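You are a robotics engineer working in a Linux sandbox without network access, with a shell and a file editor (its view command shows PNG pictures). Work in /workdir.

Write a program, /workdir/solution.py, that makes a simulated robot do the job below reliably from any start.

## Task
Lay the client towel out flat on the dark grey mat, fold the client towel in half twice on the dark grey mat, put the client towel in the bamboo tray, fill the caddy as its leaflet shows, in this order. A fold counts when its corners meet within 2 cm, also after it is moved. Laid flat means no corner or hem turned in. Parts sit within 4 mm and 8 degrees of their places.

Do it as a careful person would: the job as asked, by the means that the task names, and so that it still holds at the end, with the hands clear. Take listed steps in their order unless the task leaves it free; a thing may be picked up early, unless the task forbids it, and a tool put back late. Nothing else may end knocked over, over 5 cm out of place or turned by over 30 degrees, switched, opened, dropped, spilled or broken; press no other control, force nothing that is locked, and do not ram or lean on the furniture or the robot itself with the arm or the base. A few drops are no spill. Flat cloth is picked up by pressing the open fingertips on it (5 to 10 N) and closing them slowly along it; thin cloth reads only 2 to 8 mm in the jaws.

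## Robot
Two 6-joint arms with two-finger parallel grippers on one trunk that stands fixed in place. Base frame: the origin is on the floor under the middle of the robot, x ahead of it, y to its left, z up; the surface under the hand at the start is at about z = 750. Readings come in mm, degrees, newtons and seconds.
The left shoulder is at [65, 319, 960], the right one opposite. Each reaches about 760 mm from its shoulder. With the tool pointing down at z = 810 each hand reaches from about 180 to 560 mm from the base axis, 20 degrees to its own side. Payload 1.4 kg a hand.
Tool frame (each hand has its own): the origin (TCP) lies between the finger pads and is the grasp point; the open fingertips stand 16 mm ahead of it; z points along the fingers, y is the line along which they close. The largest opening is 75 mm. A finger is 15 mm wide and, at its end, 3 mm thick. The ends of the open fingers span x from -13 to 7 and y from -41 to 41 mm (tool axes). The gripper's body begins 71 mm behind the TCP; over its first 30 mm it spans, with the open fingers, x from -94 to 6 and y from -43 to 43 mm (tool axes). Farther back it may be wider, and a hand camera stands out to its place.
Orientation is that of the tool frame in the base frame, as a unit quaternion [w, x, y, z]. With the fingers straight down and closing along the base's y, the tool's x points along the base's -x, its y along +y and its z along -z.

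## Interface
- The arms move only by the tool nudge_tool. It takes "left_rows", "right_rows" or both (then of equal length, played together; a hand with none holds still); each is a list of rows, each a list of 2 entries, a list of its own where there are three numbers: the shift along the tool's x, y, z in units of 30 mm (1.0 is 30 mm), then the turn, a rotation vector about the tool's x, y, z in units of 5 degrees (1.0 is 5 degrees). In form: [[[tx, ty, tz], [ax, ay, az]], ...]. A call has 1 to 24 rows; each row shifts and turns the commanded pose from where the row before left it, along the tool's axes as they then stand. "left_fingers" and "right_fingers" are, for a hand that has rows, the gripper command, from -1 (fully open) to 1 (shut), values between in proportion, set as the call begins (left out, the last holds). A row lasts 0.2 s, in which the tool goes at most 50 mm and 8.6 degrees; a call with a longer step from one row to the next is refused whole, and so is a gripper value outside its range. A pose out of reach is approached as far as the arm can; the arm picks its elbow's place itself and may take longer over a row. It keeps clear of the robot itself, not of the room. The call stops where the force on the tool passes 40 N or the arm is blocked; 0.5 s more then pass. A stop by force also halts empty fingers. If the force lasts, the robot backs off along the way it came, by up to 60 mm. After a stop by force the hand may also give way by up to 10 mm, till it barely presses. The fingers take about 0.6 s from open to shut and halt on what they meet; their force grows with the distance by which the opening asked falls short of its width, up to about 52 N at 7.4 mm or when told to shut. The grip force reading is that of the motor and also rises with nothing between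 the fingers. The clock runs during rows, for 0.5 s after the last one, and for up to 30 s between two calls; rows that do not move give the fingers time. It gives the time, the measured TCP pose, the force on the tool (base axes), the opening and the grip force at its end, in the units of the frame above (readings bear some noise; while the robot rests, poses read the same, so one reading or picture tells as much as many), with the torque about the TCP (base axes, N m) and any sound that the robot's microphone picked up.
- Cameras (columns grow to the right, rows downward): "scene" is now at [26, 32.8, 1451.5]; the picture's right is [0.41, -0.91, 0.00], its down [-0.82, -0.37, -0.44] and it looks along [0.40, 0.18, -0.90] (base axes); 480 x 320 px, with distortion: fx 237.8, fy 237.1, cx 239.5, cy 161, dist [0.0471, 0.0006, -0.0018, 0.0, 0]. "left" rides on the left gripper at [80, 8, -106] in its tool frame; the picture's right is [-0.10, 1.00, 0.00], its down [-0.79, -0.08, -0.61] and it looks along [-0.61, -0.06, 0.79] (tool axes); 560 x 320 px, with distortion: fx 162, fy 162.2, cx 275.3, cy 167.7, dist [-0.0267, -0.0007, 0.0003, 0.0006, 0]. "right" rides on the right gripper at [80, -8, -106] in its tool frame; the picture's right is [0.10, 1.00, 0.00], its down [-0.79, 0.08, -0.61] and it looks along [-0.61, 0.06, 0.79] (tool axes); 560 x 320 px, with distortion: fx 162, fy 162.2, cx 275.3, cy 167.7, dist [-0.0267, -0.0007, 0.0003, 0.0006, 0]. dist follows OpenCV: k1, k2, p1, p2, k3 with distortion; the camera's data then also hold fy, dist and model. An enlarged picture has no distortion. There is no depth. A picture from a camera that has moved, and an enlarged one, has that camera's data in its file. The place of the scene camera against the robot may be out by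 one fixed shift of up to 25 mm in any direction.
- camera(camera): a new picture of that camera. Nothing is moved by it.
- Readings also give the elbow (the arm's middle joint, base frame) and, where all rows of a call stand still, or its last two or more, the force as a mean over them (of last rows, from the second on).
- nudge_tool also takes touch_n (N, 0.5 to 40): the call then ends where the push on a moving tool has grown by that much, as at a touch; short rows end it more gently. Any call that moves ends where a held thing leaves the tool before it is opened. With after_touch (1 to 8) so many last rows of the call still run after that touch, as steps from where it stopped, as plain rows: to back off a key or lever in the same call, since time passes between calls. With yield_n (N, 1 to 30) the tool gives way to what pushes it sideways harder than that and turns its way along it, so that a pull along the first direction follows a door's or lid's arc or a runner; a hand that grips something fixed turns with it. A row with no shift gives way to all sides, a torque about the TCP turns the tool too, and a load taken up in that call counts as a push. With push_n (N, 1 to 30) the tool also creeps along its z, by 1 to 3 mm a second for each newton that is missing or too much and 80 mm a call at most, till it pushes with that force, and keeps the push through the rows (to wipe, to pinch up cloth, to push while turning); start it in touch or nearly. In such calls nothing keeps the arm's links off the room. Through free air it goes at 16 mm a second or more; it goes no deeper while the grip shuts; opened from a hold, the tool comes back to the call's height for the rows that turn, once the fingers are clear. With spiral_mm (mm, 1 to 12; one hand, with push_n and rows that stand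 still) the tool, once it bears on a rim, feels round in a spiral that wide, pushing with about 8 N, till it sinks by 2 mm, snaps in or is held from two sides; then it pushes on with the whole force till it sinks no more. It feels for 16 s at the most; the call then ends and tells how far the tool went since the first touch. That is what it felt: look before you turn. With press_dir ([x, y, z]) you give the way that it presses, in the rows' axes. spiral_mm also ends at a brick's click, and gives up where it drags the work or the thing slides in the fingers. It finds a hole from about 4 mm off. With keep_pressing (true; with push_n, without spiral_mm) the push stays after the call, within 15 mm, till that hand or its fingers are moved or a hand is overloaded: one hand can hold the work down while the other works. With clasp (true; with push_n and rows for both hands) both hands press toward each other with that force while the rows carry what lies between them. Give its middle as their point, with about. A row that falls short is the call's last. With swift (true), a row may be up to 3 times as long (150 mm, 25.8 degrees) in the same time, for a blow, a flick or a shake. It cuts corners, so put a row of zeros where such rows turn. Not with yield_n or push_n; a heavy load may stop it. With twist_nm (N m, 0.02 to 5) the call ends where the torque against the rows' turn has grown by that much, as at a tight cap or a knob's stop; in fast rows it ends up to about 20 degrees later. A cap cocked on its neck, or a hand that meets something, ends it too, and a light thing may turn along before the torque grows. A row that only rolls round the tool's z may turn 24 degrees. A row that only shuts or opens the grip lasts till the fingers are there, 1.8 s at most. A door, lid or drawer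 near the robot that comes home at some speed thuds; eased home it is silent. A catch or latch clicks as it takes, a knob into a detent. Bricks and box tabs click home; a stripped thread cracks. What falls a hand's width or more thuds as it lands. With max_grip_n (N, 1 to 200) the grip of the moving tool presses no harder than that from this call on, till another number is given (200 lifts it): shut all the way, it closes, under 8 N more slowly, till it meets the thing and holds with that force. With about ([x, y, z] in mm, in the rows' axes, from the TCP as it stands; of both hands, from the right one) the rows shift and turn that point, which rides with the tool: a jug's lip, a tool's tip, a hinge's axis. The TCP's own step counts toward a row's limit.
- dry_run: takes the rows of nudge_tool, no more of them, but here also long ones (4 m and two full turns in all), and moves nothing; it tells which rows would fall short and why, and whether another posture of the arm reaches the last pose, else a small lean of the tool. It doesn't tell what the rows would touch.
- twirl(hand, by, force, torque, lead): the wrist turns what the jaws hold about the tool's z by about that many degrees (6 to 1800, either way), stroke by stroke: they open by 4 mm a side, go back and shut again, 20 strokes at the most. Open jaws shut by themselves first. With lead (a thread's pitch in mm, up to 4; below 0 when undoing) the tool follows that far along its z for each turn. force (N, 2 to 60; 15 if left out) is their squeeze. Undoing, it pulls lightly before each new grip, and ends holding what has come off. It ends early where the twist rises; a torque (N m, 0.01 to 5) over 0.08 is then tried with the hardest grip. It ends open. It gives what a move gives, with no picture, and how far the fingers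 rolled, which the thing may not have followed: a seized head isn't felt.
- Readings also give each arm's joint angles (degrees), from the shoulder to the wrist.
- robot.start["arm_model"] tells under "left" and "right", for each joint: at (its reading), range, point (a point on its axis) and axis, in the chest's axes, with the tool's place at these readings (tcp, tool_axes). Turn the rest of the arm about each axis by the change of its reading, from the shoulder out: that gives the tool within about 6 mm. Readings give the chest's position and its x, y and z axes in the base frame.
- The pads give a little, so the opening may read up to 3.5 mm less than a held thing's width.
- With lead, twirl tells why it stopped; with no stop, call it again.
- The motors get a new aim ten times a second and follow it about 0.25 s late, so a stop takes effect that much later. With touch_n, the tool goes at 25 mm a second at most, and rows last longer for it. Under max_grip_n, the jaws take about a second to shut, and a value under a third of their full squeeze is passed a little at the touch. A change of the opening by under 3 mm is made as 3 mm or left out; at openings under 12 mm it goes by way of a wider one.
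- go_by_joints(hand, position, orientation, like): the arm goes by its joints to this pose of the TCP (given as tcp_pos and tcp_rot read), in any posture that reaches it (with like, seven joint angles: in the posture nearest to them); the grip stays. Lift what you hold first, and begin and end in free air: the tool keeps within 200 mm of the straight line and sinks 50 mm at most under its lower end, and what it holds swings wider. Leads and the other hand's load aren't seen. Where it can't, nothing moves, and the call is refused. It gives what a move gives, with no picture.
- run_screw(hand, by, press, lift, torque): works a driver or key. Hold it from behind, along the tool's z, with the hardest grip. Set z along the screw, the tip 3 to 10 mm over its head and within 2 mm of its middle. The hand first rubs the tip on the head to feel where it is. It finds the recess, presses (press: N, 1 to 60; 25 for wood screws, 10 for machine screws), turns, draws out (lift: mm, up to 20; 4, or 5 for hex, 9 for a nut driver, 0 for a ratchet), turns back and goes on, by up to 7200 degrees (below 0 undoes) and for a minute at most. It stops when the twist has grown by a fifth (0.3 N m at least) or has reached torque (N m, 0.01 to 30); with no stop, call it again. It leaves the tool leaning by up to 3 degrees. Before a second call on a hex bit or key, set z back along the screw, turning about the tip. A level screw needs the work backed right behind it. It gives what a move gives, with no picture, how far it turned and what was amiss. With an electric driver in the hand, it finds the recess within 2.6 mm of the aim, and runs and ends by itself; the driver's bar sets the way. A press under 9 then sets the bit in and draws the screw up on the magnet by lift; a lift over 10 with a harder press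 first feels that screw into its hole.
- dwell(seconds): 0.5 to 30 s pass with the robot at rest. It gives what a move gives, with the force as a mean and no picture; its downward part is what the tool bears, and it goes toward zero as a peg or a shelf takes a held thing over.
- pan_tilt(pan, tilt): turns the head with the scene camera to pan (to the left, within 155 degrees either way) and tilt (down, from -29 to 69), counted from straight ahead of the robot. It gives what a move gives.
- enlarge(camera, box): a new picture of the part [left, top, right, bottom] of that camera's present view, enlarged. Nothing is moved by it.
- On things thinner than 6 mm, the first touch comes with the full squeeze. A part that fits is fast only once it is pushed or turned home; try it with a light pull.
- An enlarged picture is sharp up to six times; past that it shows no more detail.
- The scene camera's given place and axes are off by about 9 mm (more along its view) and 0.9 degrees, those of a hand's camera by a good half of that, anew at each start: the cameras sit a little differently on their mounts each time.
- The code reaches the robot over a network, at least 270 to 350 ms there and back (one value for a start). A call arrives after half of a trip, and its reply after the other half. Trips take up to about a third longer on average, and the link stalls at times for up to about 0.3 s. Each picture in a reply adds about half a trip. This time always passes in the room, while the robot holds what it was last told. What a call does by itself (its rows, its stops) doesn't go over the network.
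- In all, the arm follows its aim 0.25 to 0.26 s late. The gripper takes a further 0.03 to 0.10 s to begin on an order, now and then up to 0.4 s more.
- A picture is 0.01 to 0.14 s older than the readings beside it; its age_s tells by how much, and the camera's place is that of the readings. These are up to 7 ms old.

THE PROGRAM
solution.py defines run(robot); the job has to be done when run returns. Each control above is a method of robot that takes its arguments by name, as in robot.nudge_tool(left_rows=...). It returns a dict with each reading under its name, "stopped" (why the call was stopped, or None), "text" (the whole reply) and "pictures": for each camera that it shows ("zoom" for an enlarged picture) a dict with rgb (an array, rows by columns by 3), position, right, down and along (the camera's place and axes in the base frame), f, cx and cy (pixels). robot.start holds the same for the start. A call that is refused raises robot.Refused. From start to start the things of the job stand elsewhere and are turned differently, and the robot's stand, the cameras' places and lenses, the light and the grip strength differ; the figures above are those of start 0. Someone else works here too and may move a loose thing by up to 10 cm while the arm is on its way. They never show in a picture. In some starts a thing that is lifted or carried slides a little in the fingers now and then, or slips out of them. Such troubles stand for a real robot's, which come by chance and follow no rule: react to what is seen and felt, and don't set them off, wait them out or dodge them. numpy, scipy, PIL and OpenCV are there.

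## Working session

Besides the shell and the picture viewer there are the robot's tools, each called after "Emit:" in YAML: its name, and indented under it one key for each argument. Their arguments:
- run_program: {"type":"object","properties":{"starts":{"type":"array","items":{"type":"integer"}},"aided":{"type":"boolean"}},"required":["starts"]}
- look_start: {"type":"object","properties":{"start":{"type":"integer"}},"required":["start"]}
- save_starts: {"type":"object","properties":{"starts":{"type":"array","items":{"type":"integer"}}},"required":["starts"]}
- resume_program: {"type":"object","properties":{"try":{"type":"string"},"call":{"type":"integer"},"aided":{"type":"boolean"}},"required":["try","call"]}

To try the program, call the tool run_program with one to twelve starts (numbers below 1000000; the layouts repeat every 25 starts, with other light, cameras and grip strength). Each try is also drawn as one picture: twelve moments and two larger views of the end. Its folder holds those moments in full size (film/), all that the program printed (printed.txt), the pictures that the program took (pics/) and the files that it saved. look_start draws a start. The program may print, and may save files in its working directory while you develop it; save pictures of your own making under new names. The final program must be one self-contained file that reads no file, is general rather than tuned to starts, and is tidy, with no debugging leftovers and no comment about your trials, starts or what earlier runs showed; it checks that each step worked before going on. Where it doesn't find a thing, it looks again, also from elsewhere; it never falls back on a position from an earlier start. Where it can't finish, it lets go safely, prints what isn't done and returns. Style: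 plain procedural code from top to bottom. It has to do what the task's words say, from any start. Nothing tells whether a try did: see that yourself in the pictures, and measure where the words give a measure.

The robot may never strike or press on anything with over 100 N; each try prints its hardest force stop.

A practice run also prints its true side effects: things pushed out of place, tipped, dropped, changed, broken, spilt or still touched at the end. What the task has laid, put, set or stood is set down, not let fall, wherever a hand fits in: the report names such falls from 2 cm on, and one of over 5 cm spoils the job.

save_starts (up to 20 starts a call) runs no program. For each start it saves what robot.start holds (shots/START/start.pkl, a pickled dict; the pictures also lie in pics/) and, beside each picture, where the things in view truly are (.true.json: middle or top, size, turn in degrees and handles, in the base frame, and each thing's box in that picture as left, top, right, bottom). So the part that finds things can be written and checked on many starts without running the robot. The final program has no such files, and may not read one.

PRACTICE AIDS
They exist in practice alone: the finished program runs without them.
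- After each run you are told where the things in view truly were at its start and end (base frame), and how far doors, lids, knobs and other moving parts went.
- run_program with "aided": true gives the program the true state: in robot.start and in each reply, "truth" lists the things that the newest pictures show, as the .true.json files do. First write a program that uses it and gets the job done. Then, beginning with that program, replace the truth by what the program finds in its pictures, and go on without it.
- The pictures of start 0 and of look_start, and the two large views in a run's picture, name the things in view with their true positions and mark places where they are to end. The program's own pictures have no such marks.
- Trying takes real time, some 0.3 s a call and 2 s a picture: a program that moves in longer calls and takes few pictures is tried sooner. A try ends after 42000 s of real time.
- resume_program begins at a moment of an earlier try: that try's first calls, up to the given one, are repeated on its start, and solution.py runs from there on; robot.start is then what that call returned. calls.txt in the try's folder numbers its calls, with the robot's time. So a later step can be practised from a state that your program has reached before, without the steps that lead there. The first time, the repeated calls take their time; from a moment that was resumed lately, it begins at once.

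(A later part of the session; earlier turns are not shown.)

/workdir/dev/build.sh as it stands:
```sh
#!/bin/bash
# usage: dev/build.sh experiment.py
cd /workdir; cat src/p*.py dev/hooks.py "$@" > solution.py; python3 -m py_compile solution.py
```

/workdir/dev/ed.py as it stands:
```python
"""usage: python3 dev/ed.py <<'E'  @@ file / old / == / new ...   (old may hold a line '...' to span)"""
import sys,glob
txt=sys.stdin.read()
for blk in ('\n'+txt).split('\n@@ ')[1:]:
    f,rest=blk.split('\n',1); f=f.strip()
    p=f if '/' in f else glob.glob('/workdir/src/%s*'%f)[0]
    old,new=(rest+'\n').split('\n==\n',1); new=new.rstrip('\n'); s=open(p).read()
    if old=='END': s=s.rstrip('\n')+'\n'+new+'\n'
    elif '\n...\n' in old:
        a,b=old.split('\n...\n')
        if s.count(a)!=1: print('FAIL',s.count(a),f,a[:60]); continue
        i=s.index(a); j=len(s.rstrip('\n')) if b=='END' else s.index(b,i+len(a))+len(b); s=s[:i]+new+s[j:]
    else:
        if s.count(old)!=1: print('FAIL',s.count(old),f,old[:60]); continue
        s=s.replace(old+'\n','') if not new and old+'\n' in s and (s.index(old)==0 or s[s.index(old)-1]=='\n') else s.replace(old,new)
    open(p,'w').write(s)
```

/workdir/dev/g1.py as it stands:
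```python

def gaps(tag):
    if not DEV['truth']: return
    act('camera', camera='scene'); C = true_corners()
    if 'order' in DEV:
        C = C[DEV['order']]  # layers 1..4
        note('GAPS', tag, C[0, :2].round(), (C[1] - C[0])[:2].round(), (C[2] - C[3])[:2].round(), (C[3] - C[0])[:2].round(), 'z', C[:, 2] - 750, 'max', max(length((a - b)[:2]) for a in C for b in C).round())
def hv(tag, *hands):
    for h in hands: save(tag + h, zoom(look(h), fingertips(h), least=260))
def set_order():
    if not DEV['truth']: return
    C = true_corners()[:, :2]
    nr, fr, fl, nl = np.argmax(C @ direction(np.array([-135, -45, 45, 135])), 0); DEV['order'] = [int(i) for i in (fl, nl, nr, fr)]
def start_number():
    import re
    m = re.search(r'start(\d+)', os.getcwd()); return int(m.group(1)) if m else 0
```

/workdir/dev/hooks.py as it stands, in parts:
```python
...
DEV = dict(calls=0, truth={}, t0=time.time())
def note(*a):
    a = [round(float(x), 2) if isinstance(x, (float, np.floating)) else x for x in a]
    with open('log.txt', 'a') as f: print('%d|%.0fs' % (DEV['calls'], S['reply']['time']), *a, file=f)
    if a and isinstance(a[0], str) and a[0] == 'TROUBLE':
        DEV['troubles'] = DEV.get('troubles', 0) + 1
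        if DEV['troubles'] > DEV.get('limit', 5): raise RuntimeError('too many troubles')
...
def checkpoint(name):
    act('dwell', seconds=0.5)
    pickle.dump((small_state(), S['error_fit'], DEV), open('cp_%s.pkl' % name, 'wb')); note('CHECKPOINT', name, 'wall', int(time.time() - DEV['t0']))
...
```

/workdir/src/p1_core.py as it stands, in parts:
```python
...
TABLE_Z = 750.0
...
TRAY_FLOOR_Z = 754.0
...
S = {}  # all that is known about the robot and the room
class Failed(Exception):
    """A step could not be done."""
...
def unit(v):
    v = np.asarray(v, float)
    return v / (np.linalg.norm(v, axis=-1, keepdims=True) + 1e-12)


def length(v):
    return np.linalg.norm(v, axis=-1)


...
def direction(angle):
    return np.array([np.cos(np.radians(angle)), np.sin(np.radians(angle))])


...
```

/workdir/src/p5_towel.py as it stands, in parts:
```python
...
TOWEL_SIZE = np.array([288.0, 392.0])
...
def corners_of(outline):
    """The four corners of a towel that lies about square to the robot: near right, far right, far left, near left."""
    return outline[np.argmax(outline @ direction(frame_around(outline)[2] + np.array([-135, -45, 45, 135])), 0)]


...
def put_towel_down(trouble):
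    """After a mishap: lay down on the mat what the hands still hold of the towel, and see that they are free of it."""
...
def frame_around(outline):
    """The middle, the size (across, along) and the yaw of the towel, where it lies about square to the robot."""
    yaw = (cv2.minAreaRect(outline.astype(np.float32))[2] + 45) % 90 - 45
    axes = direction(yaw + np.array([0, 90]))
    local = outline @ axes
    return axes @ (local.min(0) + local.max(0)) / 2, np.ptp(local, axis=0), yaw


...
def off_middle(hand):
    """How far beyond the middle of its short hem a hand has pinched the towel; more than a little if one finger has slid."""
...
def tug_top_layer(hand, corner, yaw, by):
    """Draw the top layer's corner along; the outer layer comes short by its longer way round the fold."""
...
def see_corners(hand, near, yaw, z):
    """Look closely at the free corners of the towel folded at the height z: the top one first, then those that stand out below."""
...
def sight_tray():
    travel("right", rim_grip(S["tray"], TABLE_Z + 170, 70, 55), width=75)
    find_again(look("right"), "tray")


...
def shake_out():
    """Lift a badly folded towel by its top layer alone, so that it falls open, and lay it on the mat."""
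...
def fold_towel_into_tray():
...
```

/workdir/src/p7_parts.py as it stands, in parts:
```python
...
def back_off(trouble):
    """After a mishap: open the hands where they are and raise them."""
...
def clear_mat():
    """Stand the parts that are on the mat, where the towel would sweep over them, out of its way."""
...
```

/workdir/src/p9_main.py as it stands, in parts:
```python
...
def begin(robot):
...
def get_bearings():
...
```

```bash
cd /workdir && grep -n -A7 "^def rays" src/p2_vision.py | head -9; python3 dev/ed.py <<'E'
@@ p5
FLAP = 29.0  # how far from an edge a ridge is pinched up
==
FLAP = 29.0  # how far from an edge a ridge is pinched up
SHORT_OF_MIDDLE = {"right": 3.5, "left": 6.0}  # for the first fold, whose upper half settles farther out
CORNER_GAP = 18.5  # the most that is accepted between the corners of the folded towel
@@ p5
        miss = off_middle(hand) - 1
==
        miss = off_middle(hand) + SHORT_OF_MIDDLE[hand]
@@ p5
    middles = near + (TOWEL_SIZE[0] / 2 + 1) * unit(far - near)
==
    middles = near + [[TOWEL_SIZE[0] / 2 - short] for short in SHORT_OF_MIDDLE.values()] * unit(far - near)
@@ p5
    end += 2.5 * direction(yaw - 125)
==
    end += 6.5 * direction(yaw - 117)
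@@ p5
def even_corners(hand, stack, z, wish, limit):
...
        raise Failed("the towel's corners are %d mm apart" % gap)
==
def even_corners(hand, stack, z):
    """Tug at the top layer until the four corners meet, unless the whole towel starts to slide."""
    places, yaw = [corners_of(stack["outline"])[-1]], frame_around(stack["outline"])[2]
    for tugs, longest in enumerate((32, 20, 14, 12, 0)):
        corners = see_corners(hand, places[-1], yaw, z)
        places.append(corners[-1])
        gap = length(corners[:, None] - corners).max() + 4  # the tips show blunter than they are
        by = (corners[1:].min(0) + corners[1:].max(0)) / 2 + 3 * direction(yaw) - corners[0]
        if gap < CORNER_GAP - max(2.5 - tugs, 0) or not 5 < length(by) < 60 or not longest or length(places[-1] - places[1]) > 20:
            break
        try:
            tug_top_layer(hand, corners[0], yaw, unit(by) * min(0.9 * length(by), longest))
        except Failed as trouble:
            back_off(trouble)
    if gap > CORNER_GAP:
        raise Failed("the towel's corners are %d mm apart" % gap)
@@ p5
    for attempt in range(5):
        try:
            if attempt:
==
    for attempt in range(7):
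        try:
            if attempt:
@@ p5
TABLE_Z, 12, 16)
==
TABLE_Z)
@@ p5
TRAY_FLOOR_Z, 11, 16)
==
TRAY_FLOOR_Z)
E
cat src/p7_parts.py
```

```text
59:def rays(view, pixels):
60-    """Directions through pixels, in the camera's own axes."""
61-    K = np.array([[view["f"], 0, view["cx"]], [0, view.get("fy", view["f"]), view["cy"]], [0, 0, 1]])
62-    dist = np.zeros(5) if view.get("dist") is None else np.asarray(view["dist"], float)
63-    flat = cv2.undistortPoints(np.asarray(pixels, float).reshape(-1, 1, 2), K, dist)
64-    return at_height(flat.reshape(np.shape(pixels)), 1)
65-
66-

# ---------------------------------------------------------------- handling the caddy's parts

GRIP_HEIGHTS = {"bottle": (58, 29), "tube": (64, 46), "brush": (62, 26)}  # near the top, and near the middle
UPRIGHT_SLANTS = [20, 25, 15, 30, 10, 35, 40, 0, 45, 50]
RAISING_SLANTS = [-45, 55, -50, 50, -40, 60]
LYING_SLANTS = [90, -90, 100, -100, 80, -80, 110, -110, 70, -70, 120, -120, 60, -60, 130, -130]
PAD = 7.0  # how far ahead of the TCP a part's axis is held


def grip_width(name, height):
    """The opening with which the fingers come down round a part."""
    heights, radii = PROFILES[PARTS[name][0]]
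    return 2 * np.interp(np.arange(height - 12, height + 20), heights, radii).max() + 16


def grip_pose(T, height, slant, spin):
    """The tool on a part at the pose T: slant is the angle from the part's axis, spin the side from which it comes."""
    return T @ leaning_pose(UP * height, spin, slant * direction(spin), PAD)


def best_grip(name, T, height, slant):
    """The cost and the spin of the best grip of one kind on a part at the pose T; the cost is infinite if there is none."""
    points, solids = gripper_points(grip_width(name, height)), obstacles([name])
    middle = apply(T, UP * height)
    error = expected_error("left", leaning_pose(middle, outward("left", middle), 30 * direction(outward("left", middle))))[0]
    options = [(np.inf, 0)]
    for spin in range(0, 360, 10):
        G = grip_pose(T, height, slant, spin)
        hand = apply(G, points)
        dip = max(0, TABLE_Z - hand[:, 2].min())
        if dip > 2 or hand[points[:, 2] < -60, 2].min() < BOARD_Z + 6:
            continue
        room = min(solve_arm("left", offset(shifted(G, lift * UP), -error))[1] for lift in (-5, 45))
        if room > 5 and length(hand[:, :2] - [60, 300]).min() > 90:
            gap = clearance(hand, solids)
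            if gap > 1.5:
                twist = abs(wrap(yaw_and_lean("left", G)[0] - outward("left", middle)))
                options.append((80 / min(room, 40) + 60 / min(gap, 15) + twist / 60 + 30 * abs(G[2, 1]) + 8 * dip, spin))
    return min(options)


def plan_transfer(name, goals, height, slants):
    """A grip that serves both where a part is and at the first possible goal, with the tool's pose at either end."""
    picks = {slant: best_grip(name, S["parts"][name], height, slant) for slant in slants}
    picks = {slant: pick for slant, pick in picks.items() if pick[0] < np.inf}
    for goal in goals if picks else []:
        places = {slant: best_grip(name, goal, height, slant) for slant in picks}
        slant = min(picks, key=lambda slant: picks[slant][0] + places[slant][0] + 0.3 * slants.index(slant))
        if places[slant][0] < np.inf:
            return {"height": height, "slant": slant, "goal": goal, "take": grip_pose(S["parts"][name], height, slant, picks[slant][1]),
                    "put": grip_pose(goal, height, slant, places[slant][1])}
    return None


def free_spots(name, least_y):
    """Level places left of a line where there is room for a part, the roomiest and handiest first."""
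    spots = grid((215, least_y), (500, S["mat"][1] + 520), 15)
    gaps = clearance(at_height(spots, TABLE_Z + 15)[:, None], obstacles([name, "board"]))
    from_edge = beyond_edge("board", BOARD_SIZE, spots)
    costs = abs(length(spots - [60, 300]) - 350) / 6 + abs(spots[:, 1] - S["mat"][1] - 60) / 20 - np.minimum(gaps, 110)
    chosen = []
    for k in np.argsort(costs):
        if len(chosen) < 6 and gaps[k] > 30 and abs(from_edge[k]) > 25 and all(length(spots[k] - spot) > 40 for spot in chosen):
            chosen.append(spots[k])
    return chosen


def lying_goals(name, spots):
    """Poses in which a part can be laid down, first those from which it can then be stood up."""
    others = []
    for spot in spots:
        for yaw in outward("left", spot) + np.array([-105, 105, -90, 90, -135, 135, 180, -60, 60, -30, 30, 0]):
            T = resting_pose(name, spot, 90, yaw)
            if clearance(part_points(name, T), obstacles([name])) < 10:
                continue
            if any(best_grip(name, T, GRIP_HEIGHTS[PARTS[name][0]][1], slant)[0] < 30 for slant in RAISING_SLANTS):
                yield T
            else:
                others.append(T)
    yield from others


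def plan_step(name, goals):
    """The next transfer that brings a part nearer to standing at one of the goals: stand it up, or turn it so that it can be."""
    top, middle = GRIP_HEIGHTS[PARTS[name][0]]
    spots = free_spots(name, S["mat"][1] - 100)
    standing = [resting_pose(name, spot) for spot in spots]
    if stands(name):
        return plan_transfer(name, goals, top, UPRIGHT_SLANTS) or plan_transfer(name, standing, top, UPRIGHT_SLANTS)
    return (plan_transfer(name, [goal for goal in goals if goal[2, 3] < HOLE_Z] + standing, middle, RAISING_SLANTS)
            or plan_transfer(name, lying_goals(name, spots), middle, LYING_SLANTS))


def measure_held(name, view):
    """Find where a part really sits in the fingers, from a picture of the left hand's camera."""
    if opening("left") < 8:
        raise Failed("the %s has slipped out of the fingers" % name)
    view = zoom(view, [part_points(name, shifted(hand_pose("left") @ S["held"], -slide * UP), 10) for slide in (0, 20)])
    view["image"], tool, held = view["bare"], to_world("left", view["reading"]), S["held"]
    scale = pixels_per_mm(view, apply(tool @ held, UP * 20))

    def setting(change):
        pads = pose(UP * PAD)
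        return view["pose"], {name: tool @ offset(pads, change) @ np.linalg.inv(pads) @ held}

    def oddness(change):
        return length(change[..., :3]) / 100 + np.minimum(np.maximum(change[..., 4] / 90, -change[..., 4] / 45), 0.14)

    def refined(change):
        reaches = [max(3, round(mm * scale)) for mm in (3, 2, 1.2, 0.8)]
        more, _, counts = fit_edges([view], lambda more: setting(change + more), np.diag([1.5, 1.5, 1.5, 1, 1, 1]) ** 2, reaches)
        T = setting(change + more)[1][name]
        share = counts[name] / len(silhouette(name, apply(np.linalg.inv(T), view["pose"][:3, 3]))[0])
        return match_part(view, sharp, name, T, np.zeros((1, 3)))[0] + 0.5 * share - oddness(change + more), T

    rough, sharp = (part_cues(view, name, slack * scale, shaded=True) for slack in (1.2, 0.6))
    tries, shifts = [], np.insert(grid((-6, -4), (7, 5), 2), 1, 0, 1)
    for slide in range(0, 25, 8):
        for swing in range(-36, 37, 3):
            change = np.r_[-slide * tool[2, :3] * [1, 0, 1], 0, swing, 0]
            changes = change + np.c_[shifts, 0 * shifts]
            scores = match_part(view, rough, name, setting(change)[1][name], shifts @ tool[:3, :3].T) - oddness(changes)
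            tries.append((scores.max(), changes[np.argmax(scores)]))
    tries.sort(key=lambda match: -match[0])
    starts = [swing * np.eye(6)[4] for swing in (0, -5, 5, -10, 10)] + [change for _, change in tries[:4]]
    score, T = best_of([refined(change) for change in starts])
    note("   held", difference(held, np.linalg.inv(tool) @ T), "w", opening("left")); tp("   held", name, T, score); save_part("held", view, name, T)  # dev
    if score > 0.5:
        S["held"] = np.linalg.inv(tool) @ T


def sight_caddy(view, least):
    """Correct the caddy's place by a picture of the left hand. Gives what takes the world's places to the hand's."""
    view = zoom(view, box_around("caddy", 8))
    covariance = np.diag([0, 0, 0, 0, 0, 0, 3.0, 3, 2]) ** 2
    covariance[:6, :6] = expected_error("left", view["reading"])[1]
    tool = to_world("left", view["reading"])

    def setting(change):
        return offset(tool, change) @ S["mount"]["left"], {"caddy": S["caddy"] + change[6:]}

    change, _, counts = fit_edges([view], setting, covariance, (14, 9, 6, 4, 3))
    note("   caddy", change, counts)  # dev
    if counts["caddy"] < least:
        raise Failed("the caddy is not where it was")
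    S["caddy"] = S["caddy"] + change[6:]
    save("caddy", dict(view, pose=setting(change)[0]), apply(frame_of("caddy", S["caddy"]), RIMS["caddy"][0][::3]))  # dev
    return tool @ np.linalg.inv(offset(tool, change))


def aligned(G, goal):
    """The tool pose nearest to G that puts the held part on its goal."""
    axis = (G @ S["held"])[:3, 2]
    R = turn(unit(np.cross(axis, goal[:3, 2])) * np.degrees(np.arccos(min(1, axis @ goal[:3, 2])))) @ G[:3, :3]
    return pose(goal[:3, 3] - R @ S["held"][:3, 3], R)


def take_part(name, plan):
    """Close the fingers on a part and lift it. Its pose in the tool's frame is kept as "held"."""
    G, height = plan["take"], plan["height"]
    move({"left": [raised("left", G, 865), shifted(G, 40 * UP)]}, width=grip_width(name, height))
    come_down("left", shifted(G, 28 * UP), UP * PAD, 2.5)
    if move({"left": G}, step=5, soft=True, touch_n=12) and length(difference(G, hand_pose("left"))[:3]) > 6:
        raise Failed("the fingers met something on their way to the " + name)
    shift(["left"], 0, hold=6, width=0, max_grip_n=20 if name == "hand cream" else 40)
    note("grip", name, yaw_and_lean("left", G), difference(G, hand_pose("left")), "w", opening("left"))  # dev
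    if not -8 < opening("left") - (grip_width(name, height) - 16) < 4:
        raise Failed("the fingers did not get hold of the " + name)
    S["held"] = np.linalg.inv(hand_pose("left")) @ S["parts"].pop(name)
    S["held"][1, 3] -= apply(S["held"], UP * height)[1]
    shift(["left"], 45 * UP, step=10)


def lower_into_hole(P, feel):
    """Lower the held part, if asked feeling round for the hole when it meets the rim. Returns whether the tool got down to P."""
    for height in (13, 8, -1.5):
        shift(["left"], min(0, P[2, 3] + height - S["goal"]["left"][2, 3]) * UP, step=2.5)
        miss = (hand_pose("left") @ S["held"] - P @ S["held"])[:3, 3]
        note("   lowered", height, miss, S["reply"]["left_ft_force"], true_miss())  # dev
        behind = miss[2] - max(height, 0.5)
        stuck = behind > 3.5 or (height > 0 and behind > 1 and S["reply"]["left_ft_force"][2] > 5)
        if stuck and feel:
            shift(["left"], 0, hold=3, push_n=6, spiral_mm=6, press_dir=(-hand_pose("left")[2, :3]).tolist())
            return lower_into_hole(P, False)
        if stuck or length(miss[:2]) > 8:
            return False
    return True


def release_part(name, T):
    shift(["left"], 0, hold=2, width=opening("left") + 16)
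    S["parts"][name], S["held"] = T, None
    shift(["left"], 45 * UP, step=10)


def set_down(name, goal, G):
    travel("left", drawn_back(G, 915), z=CARRY_Z)
    view = look("left")
    locate_hand(view)
    measure_held(name, view)
    P = aligned(G, goal)
    move({"left": [raised("left", P, 915), shifted(P, 25 * UP)]})
    come_down("left", shifted(P, 7 * UP), S["held"][:3, 3], 4)
    move({"left": shifted(P, -3 * UP)}, step=2.5)
    release_part(name, goal)


def put_aside(name, height):
    """Set the held part down at a free spot, standing or lying as its seat in the fingers allows."""
    slant, spots = heading(-S["held"][[2, 0], 2]), free_spots(name, S["mat"][1] - 100)
    for goal in chain([resting_pose(name, spot) for spot in spots], lying_goals(name, spots)):
        cost, spin = best_grip(name, goal, height, slant)
        if cost < np.inf:
            return set_down(name, goal, grip_pose(goal, height, slant, spin))


def set_in_hole(name, G):
    move({"left": raised("left", S["goal"]["left"], CARRY_Z)})
    for nudge, feel in ((0, False), (0, False), (-2.5, False), (2.5, False), (0, True)):
        travel("left", drawn_back(G, 920), z=920)
        view = look("left")
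        locate_hand(view)
        measure_held(name, view)
        P = aligned(G, sight_caddy(view, 30) @ hole_pose(name))
        move({"left": [raised("left", P, 920), shifted(P, 45 * UP)]}, step=20)
        come_down("left", shifted(P, 30 * UP), S["held"][:3, 3], 3)
        view = look("left")
        measure_held(name, view)
        P = shifted(aligned(G, sight_caddy(view, 10) @ hole_pose(name)), nudge * unit(at_height(P[:3, 0], 0)))
        come_down("left", shifted(P, 21.5 * UP), S["held"][:3, 3], 1)
        if lower_into_hole(P, feel):
            release_part(name, hole_pose(name))
            if not sits_in_hole(zoom(look("left"), part_points(name, hole_pose(name), 15)), name):
                raise Failed("the %s does not stand in its hole" % name)
            return
    raise Failed("the %s did not go into its hole" % name)


def advance_part(name, goals):
    """Look at a part from near by and make one transfer with it. Returns whether it has reached one of the goals."""
    DEV["part"] = name  # dev
    plan, middle = plan_step(name, goals), middle_of(name)
    out = outward("left", middle)
    for G in (plan["take"] if plan else leaning_pose(middle, out, 25 * direction(out)), leaning_pose(middle, out - 50)):
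        if sight_part(name, look_from(drawn_back(G, 895))):
            break
    else:
        S["in_vain"].append((name, middle))
        raise Failed("the %s is not where it was" % name)
    plan = plan_step(name, goals)
    if plan is None:
        raise Failed("there is no room to grip the " + name)
    note("plan", name, plan["height"], plan["slant"], yaw_and_lean("left", plan["take"]), plan["goal"][:3, 3], plan["goal"][:3, 2], yaw_and_lean("left", plan["put"]))  # dev
    if length(difference(G, plan["take"])) > 25:
        look_from(drawn_back(plan["take"], 895))
    take_part(name, plan)
    try:
        if plan["goal"][2, 3] == HOLE_Z:
            set_in_hole(name, plan["put"])
        else:
            set_down(name, plan["goal"], plan["put"])
    except Failed:
        if S["held"] is not None and opening("left") > 8:
            put_aside(name, plan["height"])
        raise
    return any(plan["goal"] is goal for goal in goals)


def back_off(trouble):
    """After a mishap: open the hands where they are and raise them."""
    print("Trouble:", trouble)
    note("TROUBLE", trouble)  # dev
    S["held"] = None
    for hand in SIDE:
        if S["goal"][hand][2, 3] < TRAVEL_Z or opening(hand) < 35:
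            with suppress(Failed):
                shift([hand], 0, hold=2, width=min(75, opening(hand) + 16))
            with suppress(Failed):
                move({hand: raised(hand, S["goal"][hand], TRAVEL_Z)}, step=15)


def next_part(efforts):
    """Lying parts are stood up first, while the empty caddy leaves the most room. Then the leaflet's order holds."""
    names = sorted(set(S["parts"]) - S["placed"], key=lambda name: (efforts[name] // 9, stands(name), list(PARTS).index(name)))
    return next((name for name in names if plan_step(name, [hole_pose(name)])), names[0] if names else None)


def fill_caddy():
    efforts = dict.fromkeys(PARTS, 0)
    for _ in range(16):
        find_parts()
        if len(S["placed"]) == len(PARTS):
            return
        while (name := next_part(efforts)) and efforts[name] < 36:
            efforts[name] += 1
            try:
                if advance_part(name, [hole_pose(name)]):
                    S["placed"].add(name)
                    result(name)  # dev
            except Failed as trouble:
                efforts[name] += 2
                back_off(trouble)
                break
    raise Failed("not in the caddy: " + ", ".join(name for name in PARTS if name not in S["placed"]))


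def clear_mat():
    """Stand the parts that are on the mat, where the towel would sweep over them, out of its way."""
    for _ in range(5):
        find_parts()
        S["heap"] = towel_outline(look("scene"), TABLE_Z + 20)
        names = [name for name in S["parts"] if middle_of(name)[1] < S["mat"][1] + (235 if stands(name) else 265)]
        if not names:
            break
        try:
            for name in names:
                for _ in range(4):
                    if advance_part(name, [resting_pose(name, spot) for spot in free_spots(name, S["mat"][1] + 310)]):
                        break
        except Failed as trouble:
            back_off(trouble)
    S["heap"] = None
```

```bash
cd /workdir && (sed -n 59,66p src/p2_vision.py) >> dev/hooks.py && sed -i 59,66d src/p2_vision.py && cat > dev/loop.py <<'E'
def run(robot):
    DEV['stop'] = 2300; DEV['limit'] = 16
    try:
        begin(robot); get_bearings(); clear_mat(); sight_tray()
        while True:
            fold_towel_into_tray()
            gaps("home"); checkpoint("home")
            if S['reply']['time'] > 1600: return
            try: shake_out()
            except Failed as trouble: put_towel_down(trouble)
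    except Exception:
        note(traceback.format_exc()[-700:])
E
dev/build.sh dev/g1.py dev/loop.py; grep -n -B1 -A16 "^PROFILES" src/p6_sight.py; ls my | head -40 | tr '\n' ' '
```

```text
12-}
13:PROFILES = {  # heights and radii; the upper piece begins at the fifth
14-    "bottle": np.array([[0, 0, 2, 36, 42, 43, 77.5, 78, 78], [0, 12.8, 14.5, 14.5, 9, 9.5, 7.9, 7.4, 0]]),
15-    "tube": np.array([[0, 0, 1.5, 21, 22, 24, 83, 85, 85], [0, 13.2, 14.5, 14.5, 14, 14, 12.6, 11, 0]]),
16-    "brush": np.array([[0, 0, 2, 25, 46, 63, 67, 76, 76], [0, 12.8, 14.4, 14.5, 10.7, 15.2, 15.2, 9, 0]]),
17-}
18-
19-
20-def surface_of(shape):
21-    """A fine mesh of a part's surface and its normals. A part's origin is the middle of its foot, z is its axis."""
22-    way = np.r_[0, np.cumsum(length(np.diff(PROFILES[shape]).T))]
23-    h, r = (np.interp(np.arange(0, way[-1], 1.1), way, values)[:, None, None] for values in PROFILES[shape])
24-    ring = at_height(direction(np.arange(0, 360, 6)).T, 0)
25-    return r * ring + h * UP, unit(np.gradient(h, axis=0) * ring - np.gradient(r, axis=0) * UP)
26-
27-
28-SURFACES = {shape: surface_of(shape) for shape in PROFILES}
29-
B.pkl K.pkl a.png b.png cal.pkl cal4.pkl final_v1.py held0.pkl held1.pkl k4.txt m0.png m1.png m2.png o1.txt o2.txt q.py 
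```

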